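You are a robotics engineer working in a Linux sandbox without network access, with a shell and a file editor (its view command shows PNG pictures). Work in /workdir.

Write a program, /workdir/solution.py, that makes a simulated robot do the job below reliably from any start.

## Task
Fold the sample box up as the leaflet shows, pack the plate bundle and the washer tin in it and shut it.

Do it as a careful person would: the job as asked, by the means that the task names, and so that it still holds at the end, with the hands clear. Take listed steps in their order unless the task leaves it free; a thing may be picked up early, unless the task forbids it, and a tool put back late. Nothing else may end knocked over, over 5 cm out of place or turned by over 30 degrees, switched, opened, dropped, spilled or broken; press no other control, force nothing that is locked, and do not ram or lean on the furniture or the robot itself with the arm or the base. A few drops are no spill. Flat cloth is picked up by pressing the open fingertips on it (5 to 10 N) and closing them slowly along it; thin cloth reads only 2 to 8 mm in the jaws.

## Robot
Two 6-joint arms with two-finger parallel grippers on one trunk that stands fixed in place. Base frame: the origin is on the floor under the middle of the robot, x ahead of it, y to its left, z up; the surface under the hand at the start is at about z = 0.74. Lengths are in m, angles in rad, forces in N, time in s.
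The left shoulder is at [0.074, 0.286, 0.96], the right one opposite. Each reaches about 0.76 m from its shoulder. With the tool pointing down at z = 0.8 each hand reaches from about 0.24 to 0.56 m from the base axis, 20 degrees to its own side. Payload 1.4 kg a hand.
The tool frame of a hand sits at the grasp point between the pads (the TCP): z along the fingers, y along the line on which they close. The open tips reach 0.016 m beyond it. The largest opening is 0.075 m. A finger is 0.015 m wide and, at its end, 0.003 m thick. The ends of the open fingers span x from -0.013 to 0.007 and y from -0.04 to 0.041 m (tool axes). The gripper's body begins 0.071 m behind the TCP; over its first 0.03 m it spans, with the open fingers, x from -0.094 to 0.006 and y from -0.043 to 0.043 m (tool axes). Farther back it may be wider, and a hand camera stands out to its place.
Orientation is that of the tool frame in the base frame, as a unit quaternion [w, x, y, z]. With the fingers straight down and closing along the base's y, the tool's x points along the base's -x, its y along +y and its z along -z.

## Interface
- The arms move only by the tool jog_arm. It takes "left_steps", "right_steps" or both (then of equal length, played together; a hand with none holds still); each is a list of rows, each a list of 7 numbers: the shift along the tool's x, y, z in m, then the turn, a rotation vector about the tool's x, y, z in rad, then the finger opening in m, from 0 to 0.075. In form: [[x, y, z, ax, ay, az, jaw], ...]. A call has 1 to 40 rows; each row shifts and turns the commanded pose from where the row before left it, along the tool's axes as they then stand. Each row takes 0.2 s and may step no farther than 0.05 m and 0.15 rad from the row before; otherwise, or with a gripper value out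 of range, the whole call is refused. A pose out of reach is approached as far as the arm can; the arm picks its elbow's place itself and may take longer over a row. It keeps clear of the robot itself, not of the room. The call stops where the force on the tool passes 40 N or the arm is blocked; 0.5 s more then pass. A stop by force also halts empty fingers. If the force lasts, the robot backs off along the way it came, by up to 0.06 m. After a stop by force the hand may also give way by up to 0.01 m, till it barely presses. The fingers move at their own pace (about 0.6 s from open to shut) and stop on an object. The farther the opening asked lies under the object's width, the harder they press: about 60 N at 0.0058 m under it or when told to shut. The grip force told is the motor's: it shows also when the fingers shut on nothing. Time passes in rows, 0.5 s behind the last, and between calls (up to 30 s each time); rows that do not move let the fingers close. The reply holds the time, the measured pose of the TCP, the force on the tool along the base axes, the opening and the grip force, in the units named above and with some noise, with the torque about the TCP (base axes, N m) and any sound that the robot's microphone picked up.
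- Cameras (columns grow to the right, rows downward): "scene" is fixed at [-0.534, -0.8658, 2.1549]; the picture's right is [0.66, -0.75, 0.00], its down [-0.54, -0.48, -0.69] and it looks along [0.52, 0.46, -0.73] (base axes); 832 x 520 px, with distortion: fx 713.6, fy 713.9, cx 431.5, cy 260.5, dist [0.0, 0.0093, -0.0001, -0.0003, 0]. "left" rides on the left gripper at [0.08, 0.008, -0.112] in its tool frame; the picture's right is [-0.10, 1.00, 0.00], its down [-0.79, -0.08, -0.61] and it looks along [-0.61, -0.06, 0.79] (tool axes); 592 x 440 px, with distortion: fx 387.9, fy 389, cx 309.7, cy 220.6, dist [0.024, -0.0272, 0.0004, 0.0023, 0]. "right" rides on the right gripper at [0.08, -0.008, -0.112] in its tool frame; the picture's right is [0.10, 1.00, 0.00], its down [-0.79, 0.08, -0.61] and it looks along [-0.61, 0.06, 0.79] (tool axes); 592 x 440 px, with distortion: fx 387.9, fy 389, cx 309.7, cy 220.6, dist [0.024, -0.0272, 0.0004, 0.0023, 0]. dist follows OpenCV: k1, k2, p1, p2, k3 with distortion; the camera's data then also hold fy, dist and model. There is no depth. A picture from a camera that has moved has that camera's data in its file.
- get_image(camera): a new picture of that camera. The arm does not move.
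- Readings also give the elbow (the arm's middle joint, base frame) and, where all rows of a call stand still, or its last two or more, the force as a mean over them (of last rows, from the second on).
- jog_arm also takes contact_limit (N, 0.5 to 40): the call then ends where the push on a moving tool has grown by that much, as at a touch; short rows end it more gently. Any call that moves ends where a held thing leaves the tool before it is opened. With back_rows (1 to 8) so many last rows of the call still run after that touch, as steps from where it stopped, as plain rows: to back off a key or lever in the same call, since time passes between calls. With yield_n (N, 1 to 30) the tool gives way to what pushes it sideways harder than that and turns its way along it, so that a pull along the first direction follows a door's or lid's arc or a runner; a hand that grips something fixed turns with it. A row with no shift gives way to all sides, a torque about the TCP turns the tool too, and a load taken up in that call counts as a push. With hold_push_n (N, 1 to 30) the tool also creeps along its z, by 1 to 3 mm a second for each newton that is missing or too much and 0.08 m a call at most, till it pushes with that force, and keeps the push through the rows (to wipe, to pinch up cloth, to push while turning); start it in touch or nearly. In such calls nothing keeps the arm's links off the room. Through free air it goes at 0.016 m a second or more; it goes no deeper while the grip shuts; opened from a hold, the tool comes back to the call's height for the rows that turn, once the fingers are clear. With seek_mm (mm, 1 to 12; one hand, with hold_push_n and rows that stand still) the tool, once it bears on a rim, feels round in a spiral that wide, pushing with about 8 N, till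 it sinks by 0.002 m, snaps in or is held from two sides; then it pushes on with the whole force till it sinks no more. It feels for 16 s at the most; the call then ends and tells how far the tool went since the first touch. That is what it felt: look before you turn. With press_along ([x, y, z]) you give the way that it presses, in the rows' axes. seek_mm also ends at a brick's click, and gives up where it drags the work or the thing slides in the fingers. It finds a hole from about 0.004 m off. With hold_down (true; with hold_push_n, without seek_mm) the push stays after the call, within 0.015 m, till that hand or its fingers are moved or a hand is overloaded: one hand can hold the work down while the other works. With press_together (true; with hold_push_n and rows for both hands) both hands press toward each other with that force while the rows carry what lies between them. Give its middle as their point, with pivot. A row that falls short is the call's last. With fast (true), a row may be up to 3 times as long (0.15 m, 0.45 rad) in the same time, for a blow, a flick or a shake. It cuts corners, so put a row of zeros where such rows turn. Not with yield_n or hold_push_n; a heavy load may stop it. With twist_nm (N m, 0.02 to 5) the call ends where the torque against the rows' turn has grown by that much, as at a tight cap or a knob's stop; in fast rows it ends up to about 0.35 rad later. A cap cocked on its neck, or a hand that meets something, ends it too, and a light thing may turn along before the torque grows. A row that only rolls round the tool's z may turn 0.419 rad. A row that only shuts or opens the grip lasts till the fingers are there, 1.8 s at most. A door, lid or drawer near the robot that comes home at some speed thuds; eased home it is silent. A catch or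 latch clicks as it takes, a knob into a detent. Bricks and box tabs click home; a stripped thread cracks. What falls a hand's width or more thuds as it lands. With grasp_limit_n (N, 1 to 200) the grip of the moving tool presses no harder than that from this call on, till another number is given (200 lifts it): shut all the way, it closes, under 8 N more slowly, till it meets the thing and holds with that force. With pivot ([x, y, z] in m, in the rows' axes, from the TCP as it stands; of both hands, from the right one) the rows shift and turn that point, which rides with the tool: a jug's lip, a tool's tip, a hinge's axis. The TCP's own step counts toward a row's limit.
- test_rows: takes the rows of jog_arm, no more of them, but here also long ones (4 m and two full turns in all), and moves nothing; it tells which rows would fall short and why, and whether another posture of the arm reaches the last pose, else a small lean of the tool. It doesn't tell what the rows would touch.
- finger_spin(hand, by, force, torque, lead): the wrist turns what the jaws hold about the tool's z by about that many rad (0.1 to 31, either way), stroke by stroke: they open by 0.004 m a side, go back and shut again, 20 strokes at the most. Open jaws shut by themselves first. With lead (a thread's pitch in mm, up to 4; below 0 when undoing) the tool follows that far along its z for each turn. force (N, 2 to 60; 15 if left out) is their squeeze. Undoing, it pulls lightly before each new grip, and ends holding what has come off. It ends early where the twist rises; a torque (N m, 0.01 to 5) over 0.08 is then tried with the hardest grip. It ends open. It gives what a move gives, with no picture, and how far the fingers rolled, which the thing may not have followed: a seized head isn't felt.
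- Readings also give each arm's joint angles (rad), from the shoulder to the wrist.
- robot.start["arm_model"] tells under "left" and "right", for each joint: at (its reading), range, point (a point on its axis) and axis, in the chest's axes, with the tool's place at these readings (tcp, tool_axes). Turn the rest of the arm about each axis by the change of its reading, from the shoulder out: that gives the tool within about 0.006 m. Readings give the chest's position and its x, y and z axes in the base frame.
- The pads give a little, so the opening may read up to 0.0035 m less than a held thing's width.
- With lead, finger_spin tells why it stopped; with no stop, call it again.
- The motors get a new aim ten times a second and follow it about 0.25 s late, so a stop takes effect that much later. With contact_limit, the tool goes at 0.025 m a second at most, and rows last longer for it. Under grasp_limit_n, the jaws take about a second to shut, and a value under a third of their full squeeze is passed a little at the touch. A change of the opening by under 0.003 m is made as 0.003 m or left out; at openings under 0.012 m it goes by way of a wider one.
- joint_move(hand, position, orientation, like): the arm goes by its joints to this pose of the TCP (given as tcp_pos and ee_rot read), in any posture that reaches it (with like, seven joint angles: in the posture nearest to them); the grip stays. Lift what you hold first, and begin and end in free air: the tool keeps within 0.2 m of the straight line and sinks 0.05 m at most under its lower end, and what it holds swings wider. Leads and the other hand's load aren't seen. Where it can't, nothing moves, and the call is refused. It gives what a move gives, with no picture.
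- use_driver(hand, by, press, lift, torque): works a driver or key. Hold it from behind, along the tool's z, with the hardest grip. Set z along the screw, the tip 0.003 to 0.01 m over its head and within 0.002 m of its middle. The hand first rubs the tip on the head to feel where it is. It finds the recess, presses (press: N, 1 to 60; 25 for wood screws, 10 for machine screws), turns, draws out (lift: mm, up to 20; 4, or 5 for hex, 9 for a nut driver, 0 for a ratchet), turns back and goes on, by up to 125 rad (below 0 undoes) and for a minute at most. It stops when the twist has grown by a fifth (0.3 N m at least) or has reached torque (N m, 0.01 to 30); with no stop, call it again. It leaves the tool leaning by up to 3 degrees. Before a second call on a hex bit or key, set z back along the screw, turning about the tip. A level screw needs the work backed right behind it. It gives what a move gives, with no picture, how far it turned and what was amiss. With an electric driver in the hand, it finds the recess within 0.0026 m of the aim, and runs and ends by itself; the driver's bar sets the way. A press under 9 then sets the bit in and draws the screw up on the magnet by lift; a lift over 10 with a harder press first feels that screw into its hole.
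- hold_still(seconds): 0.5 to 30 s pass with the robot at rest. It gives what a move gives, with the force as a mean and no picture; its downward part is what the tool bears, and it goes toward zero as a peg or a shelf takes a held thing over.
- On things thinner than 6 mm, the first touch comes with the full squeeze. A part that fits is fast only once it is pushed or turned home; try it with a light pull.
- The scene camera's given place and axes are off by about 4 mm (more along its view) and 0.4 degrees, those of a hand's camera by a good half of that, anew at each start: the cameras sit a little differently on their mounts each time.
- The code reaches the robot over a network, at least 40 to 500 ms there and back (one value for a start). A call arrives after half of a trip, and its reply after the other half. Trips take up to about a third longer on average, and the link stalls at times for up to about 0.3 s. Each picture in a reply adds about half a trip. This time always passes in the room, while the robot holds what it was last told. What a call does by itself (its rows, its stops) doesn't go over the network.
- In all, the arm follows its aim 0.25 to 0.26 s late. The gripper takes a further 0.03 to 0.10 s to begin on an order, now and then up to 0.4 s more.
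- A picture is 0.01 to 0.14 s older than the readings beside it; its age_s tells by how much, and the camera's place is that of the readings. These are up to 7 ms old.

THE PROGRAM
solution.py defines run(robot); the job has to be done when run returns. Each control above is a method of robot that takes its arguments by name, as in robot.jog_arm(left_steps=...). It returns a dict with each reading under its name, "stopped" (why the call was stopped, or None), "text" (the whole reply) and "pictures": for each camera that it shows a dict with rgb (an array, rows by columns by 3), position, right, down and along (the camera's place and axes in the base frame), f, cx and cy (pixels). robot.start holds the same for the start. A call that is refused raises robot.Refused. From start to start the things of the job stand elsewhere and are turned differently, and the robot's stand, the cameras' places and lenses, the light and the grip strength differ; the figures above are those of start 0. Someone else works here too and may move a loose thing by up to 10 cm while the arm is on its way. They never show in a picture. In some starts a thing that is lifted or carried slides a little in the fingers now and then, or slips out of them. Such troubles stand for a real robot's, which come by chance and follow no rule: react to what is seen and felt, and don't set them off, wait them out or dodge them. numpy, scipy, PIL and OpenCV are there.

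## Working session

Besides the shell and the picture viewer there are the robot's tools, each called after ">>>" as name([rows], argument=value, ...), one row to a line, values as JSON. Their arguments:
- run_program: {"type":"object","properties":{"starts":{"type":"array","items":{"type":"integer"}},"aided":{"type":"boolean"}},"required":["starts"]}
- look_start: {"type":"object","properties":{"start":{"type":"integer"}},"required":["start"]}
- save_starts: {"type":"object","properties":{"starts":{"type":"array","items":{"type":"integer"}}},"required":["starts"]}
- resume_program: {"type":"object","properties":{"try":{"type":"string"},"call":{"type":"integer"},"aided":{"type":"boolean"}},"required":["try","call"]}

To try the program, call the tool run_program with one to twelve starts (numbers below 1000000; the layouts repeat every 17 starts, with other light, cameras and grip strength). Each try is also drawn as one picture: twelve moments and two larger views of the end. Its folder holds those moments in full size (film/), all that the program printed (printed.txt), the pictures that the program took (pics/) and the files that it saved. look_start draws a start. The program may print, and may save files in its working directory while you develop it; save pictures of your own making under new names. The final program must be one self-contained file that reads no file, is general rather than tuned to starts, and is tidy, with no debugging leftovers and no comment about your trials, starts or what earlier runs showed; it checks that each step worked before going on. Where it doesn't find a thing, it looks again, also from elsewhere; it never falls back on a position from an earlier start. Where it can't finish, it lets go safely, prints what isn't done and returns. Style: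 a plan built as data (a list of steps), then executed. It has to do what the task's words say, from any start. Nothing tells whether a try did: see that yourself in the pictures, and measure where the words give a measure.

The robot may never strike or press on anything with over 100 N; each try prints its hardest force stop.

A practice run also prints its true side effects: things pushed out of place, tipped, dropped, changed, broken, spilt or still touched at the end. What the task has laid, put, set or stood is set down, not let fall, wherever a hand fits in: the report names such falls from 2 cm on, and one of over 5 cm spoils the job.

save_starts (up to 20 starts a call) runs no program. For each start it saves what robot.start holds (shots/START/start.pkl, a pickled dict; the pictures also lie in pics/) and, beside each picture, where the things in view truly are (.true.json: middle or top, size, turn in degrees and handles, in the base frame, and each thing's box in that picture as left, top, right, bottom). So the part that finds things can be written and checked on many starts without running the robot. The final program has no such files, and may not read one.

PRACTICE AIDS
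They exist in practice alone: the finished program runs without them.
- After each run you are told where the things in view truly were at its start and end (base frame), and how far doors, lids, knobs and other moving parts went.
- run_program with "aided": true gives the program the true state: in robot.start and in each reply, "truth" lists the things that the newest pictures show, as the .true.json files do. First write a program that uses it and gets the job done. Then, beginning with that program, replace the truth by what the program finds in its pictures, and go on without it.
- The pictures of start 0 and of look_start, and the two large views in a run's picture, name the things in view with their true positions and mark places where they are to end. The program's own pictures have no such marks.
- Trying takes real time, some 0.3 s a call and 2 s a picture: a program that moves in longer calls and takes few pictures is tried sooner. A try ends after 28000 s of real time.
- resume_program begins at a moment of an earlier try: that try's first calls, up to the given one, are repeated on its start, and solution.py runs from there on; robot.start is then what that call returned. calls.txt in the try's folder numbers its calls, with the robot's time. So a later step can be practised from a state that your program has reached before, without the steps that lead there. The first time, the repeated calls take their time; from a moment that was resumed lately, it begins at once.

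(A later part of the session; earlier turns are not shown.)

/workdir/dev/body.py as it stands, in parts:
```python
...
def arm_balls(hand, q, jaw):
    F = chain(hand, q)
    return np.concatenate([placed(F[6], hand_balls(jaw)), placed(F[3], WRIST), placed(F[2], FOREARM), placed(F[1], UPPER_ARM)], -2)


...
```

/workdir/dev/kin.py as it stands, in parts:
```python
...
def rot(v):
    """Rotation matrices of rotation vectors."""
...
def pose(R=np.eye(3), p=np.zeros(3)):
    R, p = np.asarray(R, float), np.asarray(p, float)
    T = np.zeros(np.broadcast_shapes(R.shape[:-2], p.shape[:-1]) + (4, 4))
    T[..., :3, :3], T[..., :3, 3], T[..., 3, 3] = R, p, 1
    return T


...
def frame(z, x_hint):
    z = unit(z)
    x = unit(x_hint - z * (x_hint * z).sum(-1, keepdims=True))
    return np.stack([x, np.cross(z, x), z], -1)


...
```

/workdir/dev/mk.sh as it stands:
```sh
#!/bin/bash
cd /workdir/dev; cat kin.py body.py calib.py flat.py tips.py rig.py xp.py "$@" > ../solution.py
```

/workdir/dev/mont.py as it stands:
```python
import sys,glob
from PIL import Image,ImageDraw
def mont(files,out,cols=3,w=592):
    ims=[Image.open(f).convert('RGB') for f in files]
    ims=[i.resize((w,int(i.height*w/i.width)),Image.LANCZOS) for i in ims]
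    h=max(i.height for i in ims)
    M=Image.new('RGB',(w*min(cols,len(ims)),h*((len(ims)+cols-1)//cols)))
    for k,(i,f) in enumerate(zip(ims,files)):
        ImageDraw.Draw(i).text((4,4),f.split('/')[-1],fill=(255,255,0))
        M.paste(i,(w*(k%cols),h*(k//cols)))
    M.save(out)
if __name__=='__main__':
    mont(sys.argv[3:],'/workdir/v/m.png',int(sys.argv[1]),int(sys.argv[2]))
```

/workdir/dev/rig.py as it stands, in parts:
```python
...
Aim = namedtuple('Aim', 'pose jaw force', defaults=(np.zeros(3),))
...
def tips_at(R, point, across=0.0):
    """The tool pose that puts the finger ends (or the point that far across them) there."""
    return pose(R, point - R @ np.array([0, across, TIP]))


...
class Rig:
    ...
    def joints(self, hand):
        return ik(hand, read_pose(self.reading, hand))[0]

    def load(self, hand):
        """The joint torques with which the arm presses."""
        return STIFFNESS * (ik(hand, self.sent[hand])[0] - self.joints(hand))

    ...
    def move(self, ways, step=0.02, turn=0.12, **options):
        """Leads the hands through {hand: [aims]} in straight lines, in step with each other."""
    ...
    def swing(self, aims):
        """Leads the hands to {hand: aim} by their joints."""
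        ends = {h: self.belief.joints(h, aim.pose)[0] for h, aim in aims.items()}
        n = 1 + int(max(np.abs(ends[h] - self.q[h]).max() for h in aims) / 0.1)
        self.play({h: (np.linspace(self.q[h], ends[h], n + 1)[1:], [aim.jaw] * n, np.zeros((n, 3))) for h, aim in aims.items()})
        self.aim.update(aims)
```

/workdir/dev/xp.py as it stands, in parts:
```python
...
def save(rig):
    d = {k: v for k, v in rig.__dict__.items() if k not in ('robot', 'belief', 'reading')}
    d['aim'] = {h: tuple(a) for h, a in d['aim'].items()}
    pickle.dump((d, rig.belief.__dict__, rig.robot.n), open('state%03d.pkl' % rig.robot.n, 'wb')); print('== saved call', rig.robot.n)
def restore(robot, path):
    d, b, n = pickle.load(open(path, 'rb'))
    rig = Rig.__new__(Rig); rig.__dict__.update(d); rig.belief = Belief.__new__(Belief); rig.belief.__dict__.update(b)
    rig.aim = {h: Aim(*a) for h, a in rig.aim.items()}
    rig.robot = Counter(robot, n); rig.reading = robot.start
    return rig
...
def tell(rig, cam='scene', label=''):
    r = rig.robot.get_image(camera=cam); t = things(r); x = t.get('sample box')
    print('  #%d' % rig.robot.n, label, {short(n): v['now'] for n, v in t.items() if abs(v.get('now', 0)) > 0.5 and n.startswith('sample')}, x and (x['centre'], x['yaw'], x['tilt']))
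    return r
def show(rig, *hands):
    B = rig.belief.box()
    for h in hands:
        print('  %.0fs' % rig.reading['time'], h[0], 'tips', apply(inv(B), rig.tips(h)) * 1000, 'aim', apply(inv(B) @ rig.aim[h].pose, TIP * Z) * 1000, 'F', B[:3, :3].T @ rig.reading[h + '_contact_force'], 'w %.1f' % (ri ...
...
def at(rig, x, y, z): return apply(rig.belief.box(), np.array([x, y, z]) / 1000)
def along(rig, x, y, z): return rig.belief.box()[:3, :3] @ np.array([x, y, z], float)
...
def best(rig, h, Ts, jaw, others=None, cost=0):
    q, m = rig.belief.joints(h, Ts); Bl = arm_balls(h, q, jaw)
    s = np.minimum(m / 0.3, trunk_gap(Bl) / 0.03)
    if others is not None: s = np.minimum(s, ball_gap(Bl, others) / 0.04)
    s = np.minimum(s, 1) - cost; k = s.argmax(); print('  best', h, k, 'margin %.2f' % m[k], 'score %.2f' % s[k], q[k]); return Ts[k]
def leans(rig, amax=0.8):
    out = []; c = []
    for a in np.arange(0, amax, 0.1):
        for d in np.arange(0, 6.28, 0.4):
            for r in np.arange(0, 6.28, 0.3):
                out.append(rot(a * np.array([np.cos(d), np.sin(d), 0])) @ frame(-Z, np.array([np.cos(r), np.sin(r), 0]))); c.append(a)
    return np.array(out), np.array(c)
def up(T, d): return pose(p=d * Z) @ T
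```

>>> resume_program(try="017_start1", call=25, aided=true)

```text
start 1: the program crashed; ended at 63 s after 16 calls; force stops 0; side effects: sample box is still touched; picture: runs/018_start1/film.png
truly, at the start (base frame, m): sample box middle [0.411, 0.174, 0.741], turned 177.0 degrees; plate bundle middle [0.301, -0.339, 0.748], turned 134.0 degrees; sample box inside top [0.411, 0.172, 0.743], turned 177.0 degrees; washer tin middle [0.417, -0.276, 0.748], turned -96.0 degrees; sample box right back ear middle [0.292, 0.072, 0.741], turned to 0.0 degrees (shut 90.0, open 0.0); sample box right side middle [0.297, 0.179, 0.741], turned to -0.0 degrees (shut 90.0, open 0.0); sample box back wall middle [0.406, 0.065, 0.741], turned to -0.0 degrees (shut 90.0, open 0.0); sample box right lid wing middle [0.298, -0.038, 0.741], turned to 0.0 degrees (shut 90.0, open 0.0); sample box lid middle [0.401, -0.039, 0.741], turned to 0.0 degrees (shut 90.0, open 0.0); sample box right front ear middle [0.302, 0.287, 0.741], turned to -0.0 degrees (shut 90.0, open 0.0); sample box front wall middle [0.416, 0.283, 0.741], turned to -0.0 degrees (shut 90.0, open 0.0); sample box left back ear middle [0.52, 0.062, 0.741], turned to 0.0 degrees (shut 90.0, open 0.0); sample box left side middle [0.525, 0.169, 0.741], turned to -0.0 degrees (shut 90.0, open 0.0); sample box wall top middle [0.417, 0.314, 0.741], turned to -0.0 degrees (shut 90.0, open 0.0); sample box left lid wing middle [0.504, -0.047, 0.741], turned to 0.0 degrees (shut 90.0, open 0.0); sample box lid flap middle [0.396, -0.138, 0.741], turned to 0.0 degrees (shut 90.0, open 0.0)
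truly, at the end (base frame, m): sample box middle [0.407, 0.172, 0.741], turned 178.0 degrees; plate bundle middle [0.301, -0.339, 0.748], turned 134.0 degrees; sample box inside top [0.407, 0.171, 0.743], turned 178.0 degrees; washer tin middle [0.417, -0.276, 0.748], turned -96.0 degrees; sample box right side middle [0.293, 0.177, 0.745], turned to 6.3 degrees (shut 90.0, open 0.0); sample box right front ear middle [0.297, 0.284, 0.745], turned to 0.0 degrees (shut 90.0, open 0.0); sample box right back ear middle [0.289, 0.069, 0.744], turned to 0.0 degrees (shut 90.0, open 0.0); sample box front wall middle [0.411, 0.282, 0.742], turned to 0.0 degrees (shut 90.0, open 0.0); sample box back wall middle [0.403, 0.063, 0.741], turned to 0.0 degrees (shut 90.0, open 0.0); sample box wall top middle [0.412, 0.313, 0.742], turned to -0.0 degrees (shut 90.0, open 0.0); sample box inner wall middle [0.414, 0.343, 0.742], turned to -0.0 degrees (shut 90.0, open 0.0); sample box left side middle [0.521, 0.168, 0.742], turned to 0.0 degrees (shut 90.0, open 0.0); sample box left front ear middle [0.525, 0.276, 0.742], turned to -0.0 degrees (shut 90.0, open 0.0); sample box left back ear middle [0.517, 0.061, 0.742], turned to 0.1 degrees (shut 90.0, open 0.0); sample box right lid wing middle [0.296, -0.04, 0.742], turned to 0.0 degrees (shut 90.0, open 0.0); sample box lid middle [0.399, -0.041, 0.742], turned to -0.0 degrees (shut 90.0, open 0.0)
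truly, parts that move: sample box right back ear turns from 90 (shut) to 0 (open) degrees: 0 at the start, 0 to 0 on the way, 0 at the end; sample box right side turns from 90 (shut) to 0 (open) degrees: -0 at the start, -0 to 21.7 on the way, 6.3 at the end; sample box back wall turns from 90 (shut) to 0 (open) degrees: -0 at the start, -0 to 0.1 on the way, 0 at the end; sample box right lid wing turns from 90 (shut) to 0 (open) degrees: 0 at the start, 0 to 0 on the way, 0 at the end; sample box lid turns from 90 (shut) to 0 (open) degrees: 0 at the start, -0.1 to 0 on the way, -0 at the end; sample box right front ear turns from 90 (shut) to 0 (open) degrees: -0 at the start, -0 to -0 on the way, 0 at the end; sample box front wall turns from 90 (shut) to 0 (open) degrees: -0 at the start, -0 to -0 on the way, 0 at the end; sample box left back ear turns from 90 (shut) to 0 (open) degrees: 0 at the start, 0 to 0.1 on the way, 0.1 at the end
(array([[-0.3,  0.3,  2.4,  0.3,  0. , -1.8],
       [-0.6,  0.4,  2.3,  0.4,  0. ,  1. ],
       [-0.3,  0.6,  2. ,  0.9, -0.1, -1.7],
       [-0.5,  0.7,  1.8,  0.9, -0.2,  1.2],
       [-0.2,  1. ,  1.5,  1.4, -0.1, -1.7],
       [-0.4,  1.1,  1.3,  1.5, -0.3,  1.3]]), array([0.3, 0.8, 0.3, 0.6, 0.1, 0. ]))
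  look l 70 70 0.27 [-2.6 -0.1 -0. ]
  54s l tips [109.   -0.6   1.9] aim [108.5   0.    1.5] F [ 1.8  0.8 17.7] w 74.9 lag 39mm 7deg
  #29  {} ([0.411, 0.174, 0.741], 177.0, 0)
== saved call 29
  56s l tips [108.7  -1.1   2.3] aim [106.5   0.    1.6] F [ 1.6  1.1 15.4] w 67.2 lag 35mm 6deg
  #31  {'rs': 1.1} ([0.41, 0.174, 0.741], 177.0, 0)
== saved call 31
  57s l tips [108.4  -1.7   4.8] aim [106.3   0.    4.6] F [ 2.6 -1.  15.9] w 67.2 lag 29mm 5deg
[-0.04, -0.65, 0.0] 12.0
  #33  {'rs': 6.8} ([0.41, 0.174, 0.741], 177.0, 0)
== saved call 33
  58s l tips [108.   -2.1   6.4] aim [105.9   0.    7. ] F [ 2.9  0.4 16.8] w 66.9 lag 26mm 4deg
[-0.03, -0.67, -0.07] 10.5
  #35  {'rs': 11.6} ([0.41, 0.174, 0.741], 177.0, 0)
== saved call 35
  59s l tips [107.9  -3.   10.8] aim [104.6   0.   11.6] F [ 3.7 -1.1 17.3] w 66.2 lag 29mm 4deg
[-0.07, -0.65, 0.02] 6.3
  #37  {'rs': 21.7} ([0.41, 0.174, 0.741], 177.0, 0)
== saved call 37
  61s l tips [102.7  -2.5  12. ] aim [102.4   0.   16. ] F [ 1.7 -1.  18.3] w 49.9 lag 38mm 6deg
[-0.03, -0.31, -0.06] 0.1
  #39  {'rs': 6.3} ([0.41, 0.173, 0.741], 178.0, 0)
== saved call 39
  62s l tips [90.1 -1.4  7.3] aim [97.9  0.  21.6] F [ 2.8 -2.1 12.1] w 16.6 lag 50mm 9deg
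[0.05, 0.03, 0.0] 0.0
  #41  {'rs': 6.3} ([0.407, 0.172, 0.741], 178.0, 0)
== saved call 41
Traceback (most recent call last):
  File "solution.py", line 604, in run
    rig.move({L: [Aim(pinch(k, np.arctan2(d[1], d[0]) + 0.02, np.hypot(*d) / 1000), 0.0, -18 * Z)]}, turn=0.05); show(rig, L)
    ~~~~~~~~^^^^^^^^^^^^^^^^^^^^^^^^^^^^^^^^^^^^^^^^^^^^^^^^^^^^^^^^^^^^^^^^^^^^^^^^^^^^^^^^^^^^^^^^^^^^^^^^^^^
  File "solution.py", line 501, in move
    raise Failure('the %s hand cannot reach' % h)
<run_path>.Failure: the left hand cannot reach
```

```bash
cd /workdir/dev; cat > e12.py <<'E'
def run(robot):
    rig = restore(robot, '/workdir/runs/018_start1/state029.pkl')
    s = 1; L, H = 'left', 'right'
    out = along(rig, s, 0, 0)
    def pinch(phi, w, dz=0, x=71):
        z = -Z * np.cos(phi) + out * np.sin(phi); R = frame(z, along(rig, 0, -1, 0))
        return tips_at(R, at(rig, s * x, 0, 3 + dz), -w / 2 * np.sign(R[:, 1] @ out))
    def pin(th, jaw=0.0):
        a = np.radians(th); d = np.array([15.5 + 55.3 * np.cos(a), 55.3 * np.sin(a) - 3])
        return Aim(pinch(np.arctan2(d[1], d[0]) + 0.02, np.hypot(*d) / 1000), jaw, -20 * Z)
    rig.move({L: [pin(0)] * 5}, grasp_limit_n=16); show(rig, L); print(rig.reading['left_finger_force'])
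    for th in (15, 30, 40):
        rig.move({L: [pin(th)]}, turn=0.03); show(rig, L)
        print(rig.reading['left_torque'], rig.reading['left_finger_force']); tell(rig, L)
    rig.move({L: [pin(40, 0.075)] * 2 + [pin(0, 0.075), Aim(pinch(0, 0.075, 60), 0.075)]}, grasp_limit_n=200); tell(rig, L); save(rig)
    def lift(lean, x, zz, y=0):
        R = frame(-Z * np.cos(lean) - out * np.sin(lean), along(rig, 0, -1, 0))
        return tips_at(R, at(rig, s * x, y, zz), 0.0375 * np.sign(R[:, 1] @ out))
    oth = np.vstack([arm_balls(L, rig.belief.joints(L, lift(0.2, x, zz))[0], 0.075) for x, zz in ((148, 0), (86, 45), (50, 30))])
    Rh, c = leans(rig)
    Th = best(rig, H, tips_at(Rh, at(rig, -60, 70, 3)), 0.0, oth, c * 0.5)
    rig.move({L: [Aim(lift(0.3, 155, 40), 0.075)]})
    rig.swing({H: Aim(up(Th, 0.04), 0.0)}); rig.move({H: [Aim(Th, 0.0, -15 * Z + 3 * out)], L: [Aim(lift(0.3, 150, 2), 0.075)]})
    tell(rig, L); save(rig)
    def arc(a, r=50, F=4):
        a = np.radians(a); n = np.array([-np.sin(a), np.cos(a)])
        return Aim(lift(0.3, 86.5 + r * np.cos(a) - 1.5 * n[0], 1.5 + r * np.sin(a) - 1.5 * n[1]), 0.075, F * (n[0] * out + n[1] * Z))
    rig.move({L: [Aim(lift(0.3, 138, 2), 0.075, -5 * out), Aim(lift(0.3, 125, 25), 0.075, -6 * out + 2 * Z)]}, step=0.005); show(rig, L); tell(rig, L)
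    for a in (60, 75, 90, 105, 120, 135):
        rig.move({L: [arc(a - 15, 40), arc(a, 40)]}, step=0.005); show(rig, L); tell(rig, L, 'held')
        rig.move({L: [arc(a - 15, 40, 0), arc(a - 50 if a > 80 else 15, 40, 0)]}); tell(rig, L, 'free'); save(rig)
    rig.robot.hold_still(seconds=20); tell(rig, L); tell(rig)
E
./mk.sh e12.py
```

```text
(no output)
```

>>> resume_program(try="018_start1", call=29, aided=true)

```text
start 1: the program ran to its end; ended at 124 s after 42 calls; force stops 0; side effects: sample box is still touched; sample box back is still touched; sample box right side is still touched; picture: runs/019_start1/film.png
truly, at the start (base frame, m): sample box middle [0.411, 0.174, 0.741], turned 177.0 degrees; plate bundle middle [0.301, -0.339, 0.748], turned 134.0 degrees; sample box inside top [0.411, 0.172, 0.743], turned 177.0 degrees; washer tin middle [0.417, -0.276, 0.748], turned -96.0 degrees; sample box right back ear middle [0.292, 0.072, 0.741], turned to 0.0 degrees (shut 90.0, open 0.0); sample box right side middle [0.297, 0.179, 0.741], turned to -0.0 degrees (shut 90.0, open 0.0); sample box back wall middle [0.406, 0.065, 0.741], turned to -0.0 degrees (shut 90.0, open 0.0); sample box right lid wing middle [0.298, -0.038, 0.741], turned to 0.0 degrees (shut 90.0, open 0.0); sample box lid middle [0.401, -0.039, 0.741], turned to 0.0 degrees (shut 90.0, open 0.0); sample box right front ear middle [0.302, 0.287, 0.741], turned to -0.0 degrees (shut 90.0, open 0.0); sample box front wall middle [0.416, 0.283, 0.741], turned to -0.0 degrees (shut 90.0, open 0.0); sample box left back ear middle [0.52, 0.062, 0.741], turned to 0.0 degrees (shut 90.0, open 0.0); sample box left side middle [0.525, 0.169, 0.741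], turned to -0.0 degrees (shut 90.0, open 0.0); sample box wall top middle [0.417, 0.314, 0.741], turned to -0.0 degrees (shut 90.0, open 0.0); sample box left lid wing middle [0.504, -0.047, 0.741], turned to 0.0 degrees (shut 90.0, open 0.0); sample box lid flap middle [0.396, -0.138, 0.741], turned to 0.0 degrees (shut 90.0, open 0.0)
truly, at the end (base frame, m): sample box middle [0.424, 0.183, 0.743], turned 170.0 degrees; sample box inside top [0.424, 0.181, 0.744], turned 170.0 degrees; sample box right side middle [0.326, 0.199, 0.767], turned to 60.6 degrees (shut 90.0, open 0.0); sample box back wall middle [0.406, 0.075, 0.741], turned to 1.0 degrees (shut 90.0, open 0.0); sample box left back ear middle [0.518, 0.057, 0.742], turned to 1.3 degrees (shut 90.0, open 0.0); sample box right back ear middle [0.308, 0.093, 0.765], turned to 1.2 degrees (shut 90.0, open 0.0); sample box left side middle [0.537, 0.163, 0.743], turned to 0.1 degrees (shut 90.0, open 0.0); sample box right front ear middle [0.344, 0.305, 0.769], turned to -0.0 degrees (shut 90.0, open 0.0); sample box lid middle [0.388, -0.028, 0.742], turned to -0.1 degrees (shut 90.0, open 0.0); sample box left lid wing middle [0.489, -0.048, 0.742], turned to 0.0 degrees (shut 90.0, open 0.0); sample box front wall middle [0.443, 0.29, 0.745], turned to -0.0 degrees (shut 90.0, open 0.0); sample box wall top middle [0.448, 0.321, 0.745], turned to -0.0 degrees (shut 90.0, open 0.0); sample box right lid wing middle [0.286, -0.013, 0.742], turned to 0.1 degrees (shut 90.0, open 0.0); sample box left front ear middle [0.555, 0.269, 0.745], turned to 0.0 degrees (shut 90.0, open 0.0); sample box inner wall middle [0.453, 0.351, 0.746], turned to -0.0 degrees (shut 90.0, open 0.0); sample box lid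 flap middle [0.371, -0.126, 0.742], turned to -0.0 degrees (shut 90.0, open 0.0)
truly, parts that move: sample box right back ear turns from 90 (shut) to 0 (open) degrees: 0 at the start, 0 to 2.4 on the way, 1.2 at the end; sample box right side turns from 90 (shut) to 0 (open) degrees: -0 at the start, -0 to 84.2 on the way, 60.6 at the end; sample box back wall turns from 90 (shut) to 0 (open) degrees: -0 at the start, -0 to 4.6 on the way, 1 at the end; sample box right lid wing turns from 90 (shut) to 0 (open) degrees: 0 at the start, 0 to 0.1 on the way, 0.1 at the end; sample box lid turns from 90 (shut) to 0 (open) degrees: 0 at the start, -0.2 to 0 on the way, -0.1 at the end; sample box right front ear turns from 90 (shut) to 0 (open) degrees: -0 at the start, -0 to -0 on the way, -0 at the end; sample box front wall turns from 90 (shut) to 0 (open) degrees: -0 at the start, -0 to 0.2 on the way, -0 at the end; sample box left back ear turns from 90 (shut) to 0 (open) degrees: 0 at the start, 0 to 4.4 on the way, 1.3 at the end
4 19.1] w 54.4 lag 45mm 8deg
[-0.03, -0.34, -0.06] 0.1
  #34  {'rs': 8.6} ([0.411, 0.174, 0.741], 177.0, 0)
  62s l tips [94.6 -2.3  8.9] aim [99.6  0.  19.8] F [ 0.2  0.7 14.8] w 24.3 lag 52mm 9deg
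[0.03, 0.01, 0.01] 0.1
  #36  {'rs': 8.6} ([0.409, 0.173, 0.741], 178.0, 0)
  #38  {'rs': 8.6} ([0.408, 0.173, 0.741], 178.0, 0)
== saved call 38
  best right 2363 margin 0.33 score 0.53 [0.6 1.2 1.  0.5 0.6 0.6]
  #42  {'rs': 8.6} ([0.408, 0.173, 0.741], 178.0, 0)
== saved call 42
  78s l tips [ 92.6 -13.5  37.1] aim [89.2  0.  36.1] F [ 6.2 -3.2 -1.9] w 74.9 lag 59mm 12deg
  #44  {'rs': 29.9, 'bw': 3.3, 'lbe': 3.1, 'rbe': 1.3} ([0.417, 0.177, 0.746], 174.0, 3)
  80s l tips [ 86.4 -14.2  44.1] aim [72.   0.  46.5] F [ 4.6 -2.3 -0.6] w 74.9 lag 50mm 10deg
  #46 held {'rs': 39.2, 'bw': 4.6, 'lbe': 4.4, 'rbe': 2.4} ([0.418, 0.178, 0.748], 174.0, 5)
  #48 free {'rs': 14.8, 'lbe': 1.4, 'rbe': 1.3} ([0.418, 0.178, 0.741], 173.0, 0)
== saved call 48
  84s l tips [ 76.6 -12.8  48.2] aim [62.5  0.  50.8] F [ 7.  -1.2  1.7] w 74.9 lag 46mm 10deg
  #50 held {'rs': 52.1, 'lbe': 1.3, 'rbe': 1.3} ([0.42, 0.179, 0.741], 173.0, 0)
  #52 free {'rs': 22.5, 'lbe': 1.4, 'rbe': 1.3} ([0.421, 0.18, 0.741], 172.0, 0)
== saved call 52
  89s l tips [54.3 -4.1 53.7] aim [52.2  0.  52.6] F [ 4.2 -0.8  0.8] w 74.9 lag 31mm 6deg
  #54 held {'rs': 76.9, 'lbe': 1.4, 'rbe': 1.3} ([0.421, 0.18, 0.741], 172.0, 0)
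  #56 free {'rs': 38.0, 'lbe': 1.4, 'rbe': 1.2} ([0.421, 0.18, 0.741], 172.0, 0)
== saved call 56
  93s l tips [49.4 -3.3 50. ] aim [41.8  0.  51.6] F [ 4.3 -0.6  1.6] w 74.9 lag 31mm 6deg
  #58 held {'rs': 82.3, 'lbe': 1.3, 'rbe': 1.2} ([0.422, 0.181, 0.741], 172.0, 0)
  #60 free {'rs': 47.7, 'lbe': 1.3, 'rbe': 1.2} ([0.422, 0.181, 0.741], 171.0, 0)
== saved call 60
  98s l tips [46.7 -3.9 41.7] aim [32.  0. 48.] F [ 4.3 -0.6  0.7] w 74.9 lag 34mm 7deg
  #62 held {'rs': 84.0, 'lbe': 1.3, 'rbe': 1.2} ([0.423, 0.181, 0.741], 171.0, 0)
  #64 free {'rs': 56.5, 'lbe': 1.3, 'rbe': 1.2} ([0.423, 0.182, 0.742], 171.0, 0)
== saved call 64
  102s l tips [46.  -5.6 31.7] aim [23.5  0.  41.9] F [ 4.7 -1.7  1.3] w 74.9 lag 34mm 7deg
  #66 held {'rs': 81.9, 'lbe': 1.3, 'rbe': 1.2} ([0.423, 0.182, 0.741], 171.0, 0)
  #68 free {'rs': 60.9, 'bw': 1.0, 'lbe': 1.3, 'rbe': 1.2} ([0.424, 0.182, 0.743], 170.0, 1)
== saved call 68
  #70  {'rs': 60.6, 'bw': 1.0, 'lbe': 1.3, 'rbe': 1.2} ([0.424, 0.183, 0.743], 170.0, 1)
  #71  {'rs': 60.6, 'bw': 1.0, 'lbe': 1.3, 'rbe': 1.2} ([0.424, 0.183, 0.743], 170.0, 1)
```

```bash
cd /workdir; head -12 runs/019_start1/printed.txt; ls runs/019_start1/pics/*.png | tr '\n' ' '; f=($(ls runs/019_start1/pics/*.png)); python3 dev/mont.py 3 592 ${f[1]} ${f[5]} ${f[7]} ${f[11]} ${f[17]} ${f[-1]}
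```

```text
  56s l tips [106.4  -0.9   2.2] aim [106.4   0.    2.2] F [ 2.9  0.6 18.6] w 70.1 lag 39mm 8deg
14.2
  58s l tips [106.6  -2.8   9. ] aim [105.3   0.    9.3] F [ 4.2  0.5 19. ] w 69.1 lag 29mm 4deg
[-0.06, -0.79, -0.02] 13.2
  #32  {'rs': 16.8} ([0.41, 0.174, 0.741], 177.0, 0)
  60s l tips [107.   -3.5  13.6] aim [102.4   0.   16. ] F [ 3.1 -0.4 19.1] w 54.4 lag 45mm 8deg
[-0.03, -0.34, -0.06] 0.1
  #34  {'rs': 8.6} ([0.411, 0.174, 0.741], 177.0, 0)
  62s l tips [94.6 -2.3  8.9] aim [99.6  0.  19.8] F [ 0.2  0.7 14.8] w 24.3 lag 52mm 9deg
[0.03, 0.01, 0.01] 0.1
  #36  {'rs': 8.6} ([0.409, 0.173, 0.741], 178.0, 0)
  #38  {'rs': 8.6} ([0.408, 0.173, 0.741], 178.0, 0)
runs/019_start1/pics/037_left.png runs/019_start1/pics/041_left.png runs/019_start1/pics/043_left.png runs/019_start1/pics/045_left.png runs/019_start1/pics/048_left.png runs/019_start1/pics/053_left.png runs/019_start1/pics/055_left.png runs/019_start1/pics/058_left.png runs/019_start1/pics/060_left.png runs/019_start1/pics/062_left.png runs/019_start1/pics/065_left.png runs/019_start1/pics/067_left.png runs/019_start1/pics/069_left.png runs/019_start1/pics/072_left.png runs/019_start1/pics/074_left.png runs/019_start1/pics/076_left.png runs/019_start1/pics/079_left.png runs/019_start1/pics/081_left.png runs/019_start1/pics/083_left.png runs/019_start1/pics/086_left.png runs/019_start1/pics/087_scene.png 
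```

View /workdir/v/m.png

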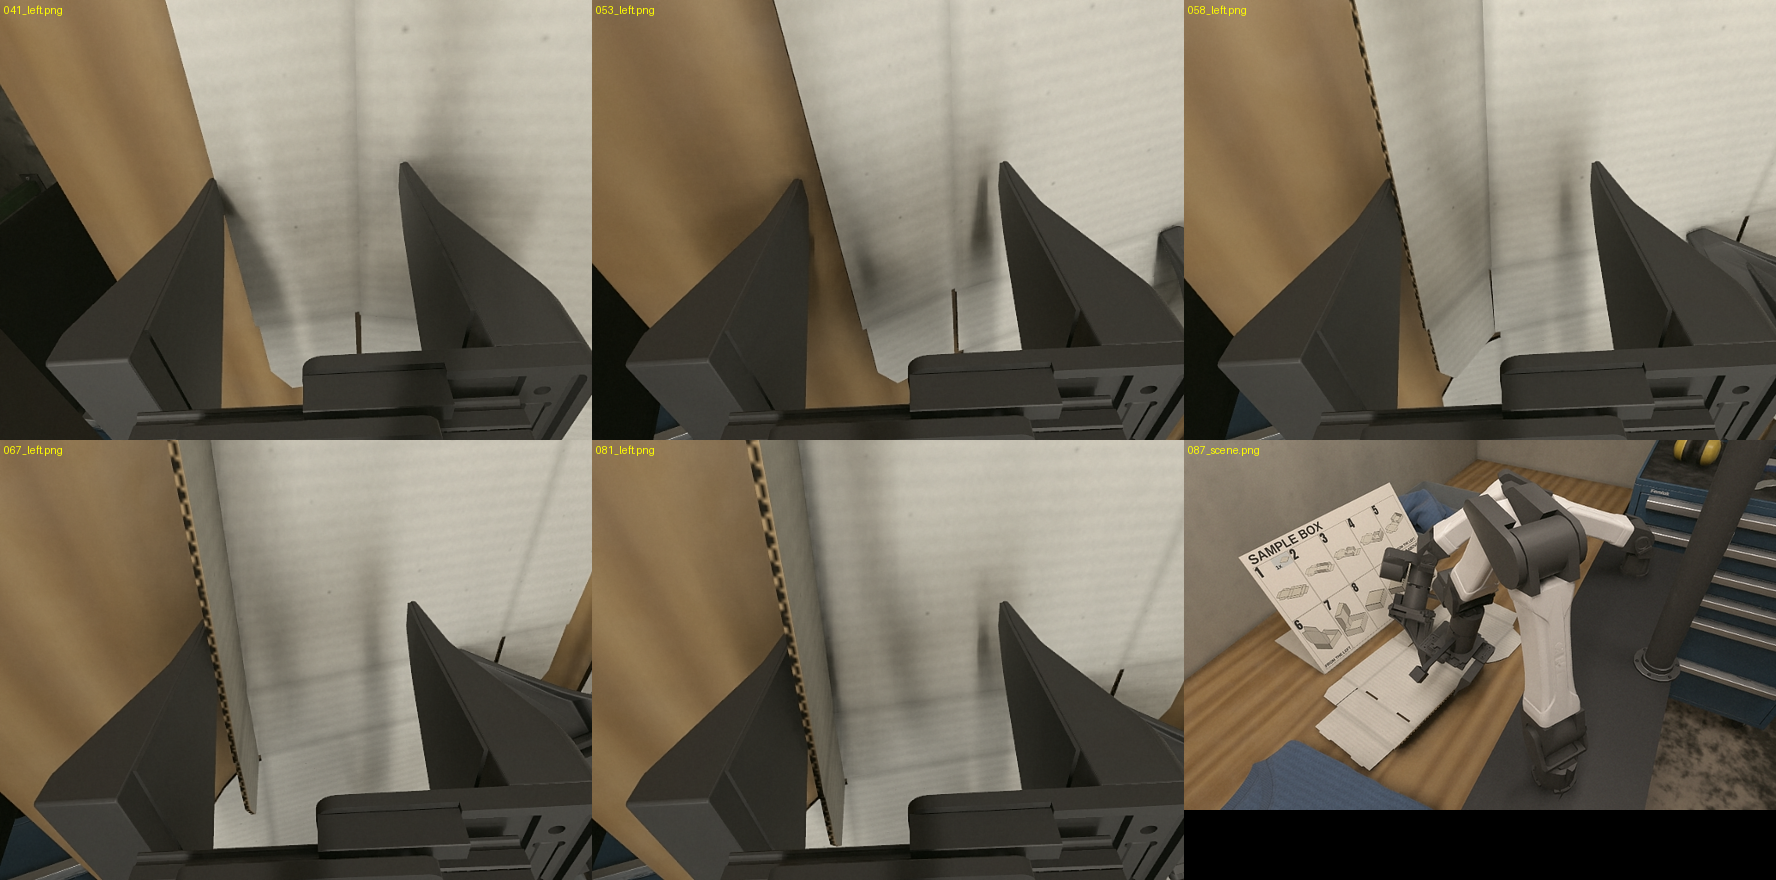

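```bash
cd /workdir/dev; cat > e13.py <<'E'
def run(robot):
    rig = restore(robot, '/workdir/runs/019_start1/state056.pkl')
    s = 1; L, H = 'left', 'right'
    rig.belief.x[:3] += [0.010, 0.006, np.radians(-5)]
    out = along(rig, s, 0, 0)
    def lift(lean, x, zz, y=0):
        R = frame(-Z * np.cos(lean) - out * np.sin(lean), along(rig, 0, -1, 0))
        return tips_at(R, at(rig, s * x, y, zz), 0.0375 * np.sign(R[:, 1] @ out))
    def arc(a, r=45, F=5):
        lean = np.interp(a, [60, 110], [0.3, 0.0])
        a = np.radians(a); n = np.array([-np.sin(a), np.cos(a)])
        return Aim(lift(lean, 86.5 + r * np.cos(a) - 1.5 * n[0], 1.5 + r * np.sin(a) - 1.5 * n[1], -15), 0.075, F * (n[0] * out + n[1] * Z))
    def cycle(a, hold=0, F=5):
        rig.move({L: [arc(x, 47, F) for x in range(45, a + 1, 15)]}, step=0.01); show(rig, L)
        if hold: tell(rig, L, 'held0'); rig.robot.hold_still(seconds=hold)
        tell(rig, L, 'held')
        rig.move({L: [arc(x, 47, 0) for x in range(a, 29, -15)]}); tell(rig, L, 'free')
    cycle(90); cycle(90); cycle(90, 20); cycle(120, 0, 6); cycle(150, 0, 7); save(rig); cycle(180, 0, 10)
    rig.robot.hold_still(seconds=30); tell(rig, L); tell(rig); save(rig)
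E
./mk.sh e13.py
```

```text
(no output)
```

>>> resume_program(try="019_start1", call=56, aided=true)

```text
start 1: the program ran to its end; ended at 176 s after 29 calls; force stops 0; side effects: sample box is still touched; sample box back is still touched; picture: runs/020_start1/film.png
truly, at the start (base frame, m): sample box middle [0.411, 0.174, 0.741], turned 177.0 degrees; plate bundle middle [0.301, -0.339, 0.748], turned 134.0 degrees; sample box inside top [0.411, 0.172, 0.743], turned 177.0 degrees; washer tin middle [0.417, -0.276, 0.748], turned -96.0 degrees; sample box right back ear middle [0.292, 0.072, 0.741], turned to 0.0 degrees (shut 90.0, open 0.0); sample box right side middle [0.297, 0.179, 0.741], turned to -0.0 degrees (shut 90.0, open 0.0); sample box back wall middle [0.406, 0.065, 0.741], turned to -0.0 degrees (shut 90.0, open 0.0); sample box right lid wing middle [0.298, -0.038, 0.741], turned to 0.0 degrees (shut 90.0, open 0.0); sample box lid middle [0.401, -0.039, 0.741], turned to 0.0 degrees (shut 90.0, open 0.0); sample box right front ear middle [0.302, 0.287, 0.741], turned to -0.0 degrees (shut 90.0, open 0.0); sample box front wall middle [0.416, 0.283, 0.741], turned to -0.0 degrees (shut 90.0, open 0.0); sample box left back ear middle [0.52, 0.062, 0.741], turned to 0.0 degrees (shut 90.0, open 0.0); sample box left side middle [0.525, 0.169, 0.741], turned to -0.0 degrees (shut 90.0, open 0.0); sample box wall top middle [0.417, 0.314, 0.741], turned to -0.0 degrees (shut 90.0, open 0.0); sample box left lid wing middle [0.504, -0.047, 0.741], turned to 0.0 degrees (shut 90.0, open 0.0); sample box lid flap middle [0.396, -0.138, 0.741], turned to 0.0 degrees (shut 90.0, open 0.0)
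truly, at the end (base frame, m): sample box middle [0.445, 0.192, 0.741], turned 159.0 degrees; sample box inside top [0.444, 0.191, 0.743], turned 159.0 degrees; sample box right side middle [0.347, 0.229, 0.762], turned to 48.9 degrees (shut 90.0, open 0.0); sample box back wall middle [0.406, 0.09, 0.741], turned to 0.1 degrees (shut 90.0, open 0.0); sample box left back ear middle [0.513, 0.052, 0.742], turned to 1.3 degrees (shut 90.0, open 0.0); sample box right back ear middle [0.309, 0.129, 0.762], turned to 0.0 degrees (shut 90.0, open 0.0); sample box left side middle [0.551, 0.152, 0.742], turned to 0.3 degrees (shut 90.0, open 0.0); sample box lid middle [0.369, -0.007, 0.742], turned to -0.1 degrees (shut 90.0, open 0.0); sample box right front ear middle [0.385, 0.33, 0.762], turned to -0.0 degrees (shut 90.0, open 0.0); sample box left lid wing middle [0.465, -0.047, 0.742], turned to 0.3 degrees (shut 90.0, open 0.0); sample box front wall middle [0.483, 0.295, 0.742], turned to 0.0 degrees (shut 90.0, open 0.0); sample box right lid wing middle [0.272, 0.026, 0.742], turned to 0.2 degrees (shut 90.0, open 0.0); sample box wall top middle [0.494, 0.324, 0.742], turned to -0.0 degrees (shut 90.0, open 0.0); sample box left front ear middle [0.589, 0.253, 0.742], turned to 0.0 degrees (shut 90.0, open 0.0); sample box lid flap middle [0.334, -0.1, 0.742], turned to -0.0 degrees (shut 90.0, open 0.0); folding leaflet middle [0.683, 0.025, 0.873], turned -98.0 degrees
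truly, parts that move: sample box right back ear turns from 90 (shut) to 0 (open) degrees: 0 at the start, 0 to 2.4 on the way, 0 at the end; sample box right side turns from 90 (shut) to 0 (open) degrees: -0 at the start, -0 to 127.5 on the way, 48.9 at the end; sample box back wall turns from 90 (shut) to 0 (open) degrees: -0 at the start, -0 to 4.6 on the way, 0.1 at the end; sample box right lid wing turns from 90 (shut) to 0 (open) degrees: 0 at the start, 0 to 0.2 on the way, 0.2 at the end; sample box lid turns from 90 (shut) to 0 (open) degrees: 0 at the start, -0.2 to 0 on the way, -0.1 at the end; sample box right front ear turns from 90 (shut) to 0 (open) degrees: -0 at the start, -0 to -0 on the way, -0 at the end; sample box front wall turns from 90 (shut) to 0 (open) degrees: -0 at the start, -0 to 0.2 on the way, 0 at the end; sample box left back ear turns from 90 (shut) to 0 (open) degrees: 0 at the start, 0 to 4.4 on the way, 1.3 at the end
  93s l tips [ 41.  -17.   55.1] aim [ 50.8 -15.   53. ] F [ 4.7 -1.6 -2.2] w 74.9 lag 33mm 6deg
  #58 held {'rs': 88.4, 'bw': 2.1, 'lbe': 2.0} ([0.437, 0.189, 0.744], 164.0, 2)
  #60 free {'rs': 42.8, 'lbe': 1.3} ([0.437, 0.189, 0.741], 164.0, 0)
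  98s l tips [ 37.4 -14.5  56.1] aim [ 50.8 -15.   53. ] F [ 3.7 -1.2 -0.4] w 74.9 lag 30mm 6deg
  #62 held {'rs': 90.0, 'bw': 1.0, 'lbe': 1.3} ([0.441, 0.191, 0.743], 161.0, 1)
  #64 free {'rs': 45.6, 'lbe': 1.3} ([0.441, 0.191, 0.741], 161.0, 0)
  102s l tips [ 34.3 -11.8  57.5] aim [ 50.8 -15.   53. ] F [ 3.4 -0.3 -0.9] w 74.9 lag 26mm 5deg
  #66 held0 {'rs': 92.8, 'lbe': 1.3} ([0.443, 0.192, 0.742], 160.0, 0)
  #68 held {'rs': 92.9, 'lbe': 1.3} ([0.444, 0.192, 0.742], 160.0, 0)
  #70 free {'rs': 53.8, 'lbe': 1.3} ([0.444, 0.192, 0.741], 160.0, 0)
  128s l tips [ 3.6 -5.1 46.4] aim [ 26.8 -15.   43. ] F [ 3.2 -0.4  1.3] w 74.9 lag 17mm 3deg
  #72 held {'rs': 127.5, 'lbe': 1.3} ([0.444, 0.192, 0.741], 160.0, 0)
  #74 free {'rs': 63.8, 'lbe': 1.3} ([0.444, 0.192, 0.741], 160.0, 0)
  134s l tips [-14.4  -4.8  20.3] aim [  9.  -15.   26.3] F [ 1.5 -0.9  0. ] w 74.9 lag 4mm 1deg
  #76 held {'lbe': 1.3, 'rs': 63.8} ([0.445, 0.192, 0.741], 159.0, 0)
  #78 free {'rs': 48.8, 'lbe': 1.3} ([0.445, 0.192, 0.741], 159.0, 0)
== saved call 78
  142s l tips [-8.9 -5.2  3.6] aim [  2. -15.   3.] F [-1.1 -0.1  6.7] w 74.9 lag 39mm 6deg
  #80 held {'lbe': 1.3, 'rs': 63.8} ([0.445, 0.192, 0.741], 159.0, 0)
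  #82 free {'rs': 48.8, 'lbe': 1.3} ([0.445, 0.192, 0.741], 159.0, 0)
  #84  {'rs': 48.9, 'lbe': 1.3} ([0.445, 0.192, 0.741], 159.0, 0)
  #85  {'rs': 48.9, 'lbe': 1.3} ([0.445, 0.192, 0.741], 159.0, 0)
== saved call 85
```

```bash
cd /workdir/dev; cat > card.py <<'E'


# ---------------------------------------------------------------- the box: panels in the flat blank's frame (mm)

CARD = 0.003
Panel = namedtuple('Panel', 'parent hinge out outline')


def flat_blank():
    """Each panel with a point of its crease, the way from there to its far edge, and its outline, which
    begins and ends on the crease."""
    def both(half):
        return half + [(-x, y) for x, y in half[::-1]]

    drawn = {'base': (None, (0, 0), (0, 1), both([(86.5, -81.6), (86.5, 81.6)])),
             'front wall': ('base', (0, -81.6), (0, -1), both([(87.5, -81.6), (87.5, -136.7)])),
             'wall top': ('front wall', (0, -136.7), (0, -1), both([(86, -136.7), (84.6, -143.3)])),
             'inner wall': ('wall top', (0, -143.3), (0, -1), both([(84.6, -143.3), (81.3, -198.2), (65, -198.2), (62.5, -201.5),
                                                                    (33.5, -201.5), (31, -198.2)])),
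             'back wall': ('base', (0, 81.6), (0, 1), both([(83.3, 81.6), (83.3, 136.6)])),
             'lid': ('back wall', (0, 136.6), (0, 1), both([(83.3, 136.6), (83.3, 289.6)])),
             'flap': ('lid', (0, 289.6), (0, 1), both([(77.3, 290.5), (66, 336)]))}
    for s, side in ((1, 'right'), (-1, 'left')):
        drawn[side + ' side'] = 'base', (86.5 * s, 0), (s, 0), [(x * s, y) for x, y in ((86.5, -78.2), (141.8, -78.2), (141.8, 78.2), (86.5, 78.2))]
        drawn[side + ' wing'] = 'lid', (82.2 * s, 213), (s, 0), [(x * s, y) for x, y in (
            (82.2, 143.5), (90, 145), (98, 150.5), (108, 159), (116, 170), (129.5, 194), (129.5, 265), (82.2, 282.5))]
        for e, end in ((-1, 'front'), (1, 'back')):
            drawn['%s %s ear' % (side, end)] = side + ' side', (114.9 * s, 78.2 * e), (0, e), [(x * s, y * e) for x, y in (
                (89.5, 78.2), (89.5, 138.3), (131, 138.3), (140.3, 119.5), (140.3, 78.2))]
    return {name: Panel(parent, np.r_[np.array(hinge) / 1000, CARD / 2], np.r_[out, 0.0], np.array(outline) / 1000)
            for name, (parent, hinge, out, outline) in drawn.items()}


PANELS = flat_blank()
CREASES = list(PANELS)[1:]


def crease_axis(name):
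    return np.cross(PANELS[name].out, Z)


def panel_poses(angles):
    """For each panel, what carries its points from the flat blank to the box folded by {crease: degrees}."""
    poses = {'base': np.eye(4)}
    for name in CREASES:
        R = rot(np.radians(angles.get(name, 0.0))[..., None] * crease_axis(name))
        poses[name] = poses[PANELS[name].parent] @ pose(R, PANELS[name].hinge - R @ PANELS[name].hinge)
    return poses


def panel_blocks(box, angles):
    blocks = []
    for name, T in panel_poses(angles).items():
        low, high = PANELS[name].outline.min(0), PANELS[name].outline.max(0)
        blocks.append((box @ T @ pose(p=np.r_[(low + high) / 2, CARD / 2]), np.r_[(high - low) / 2, CARD / 2]))
    return blocks
E
python3 - <<'E'
import json,glob
for s in (11,8,15):
    for f in glob.glob(f'/workdir/shots/{s}/pics/*scene.true.json'):
        print(s,[(t['name'],t.get('centre'),t.get('size'),t.get('yaw'),t.get('tilt')) for t in json.load(open(f))['things'] if not t['name'].startswith('sample box ')])
E
grep -h "leaflet middle" -o ../runs/*/printed.txt | head -1; python3 - <<'E'
import pickle
for f in ('/workdir/runs/005_start11/log.pkl','/workdir/runs/012_start11/log.pkl'):
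    L=pickle.load(open(f,'rb'))
    for c,r in L:
        t=r.get('truth') or []
        if isinstance(t,dict): t=t['things']
        x=[a for a in t if 'leaflet' in a['name'] or 'shirt' in a['name']]
        if x: print(x);break
E
```

```text
11 [('sample box', [0.434, 0.087, 0.741], [0.173, 0.163, 0.003], -180.0, 0), ('plate bundle', [0.375, -0.301, 0.748], [0.08, 0.047, 0.016], -54.0, 0), ('washer tin', [0.567, -0.323, 0.748], [0.054, 0.054, 0.016], -119.0, 0), ('folded work shirt', [0.49, 0.546, 0.769], [0.286, 0.372, 0.02], -89.0, 0), ('folded work shirt', [0.507, 0.551, 0.749], [0.286, 0.372, 0.02], -91.0, 0), ('top tool cabinet drawer', [-0.1, -0.717, 0.872], None, None, None), ('second tool cabinet drawer', [-0.1, -0.717, 0.779], None, None, None)]
8 [('sample box', [0.358, 0.105, 0.741], [0.173, 0.163, 0.003], 162.0, 0), ('plate bundle', [0.372, -0.386, 0.748], [0.08, 0.047, 0.016], 29.0, 0), ('washer tin', [0.518, -0.299, 0.748], [0.054, 0.054, 0.016], -108.0, 0)]
15 [('sample box', [0.326, 0.072, 0.741], [0.173, 0.163, 0.003], -3.0, 0), ('plate bundle', [0.261, -0.228, 0.748], [0.08, 0.047, 0.016], -57.0, 0), ('washer tin', [0.406, -0.211, 0.748], [0.054, 0.054, 0.016], -77.0, 0), ('folding leaflet', [0.588, 0.147, 0.873], [0.42, 0.193, 0.265], -96.0, 0)]
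[{'name': 'folded work shirt', 'centre': [0.49, 0.546, 0.769], 'size': [0.286, 0.372, 0.02], 'yaw': -89.0, 'tilt': 0, 'foot_top_z': [0.76, 0.779]}, {'name': 'folded work shirt', 'centre': [0.507, 0.551, 0.749], 'size': [0.286, 0.372, 0.02], 'yaw': -91.0, 'tilt': 0, 'foot_top_z': [0.736, 0.762]}]
```

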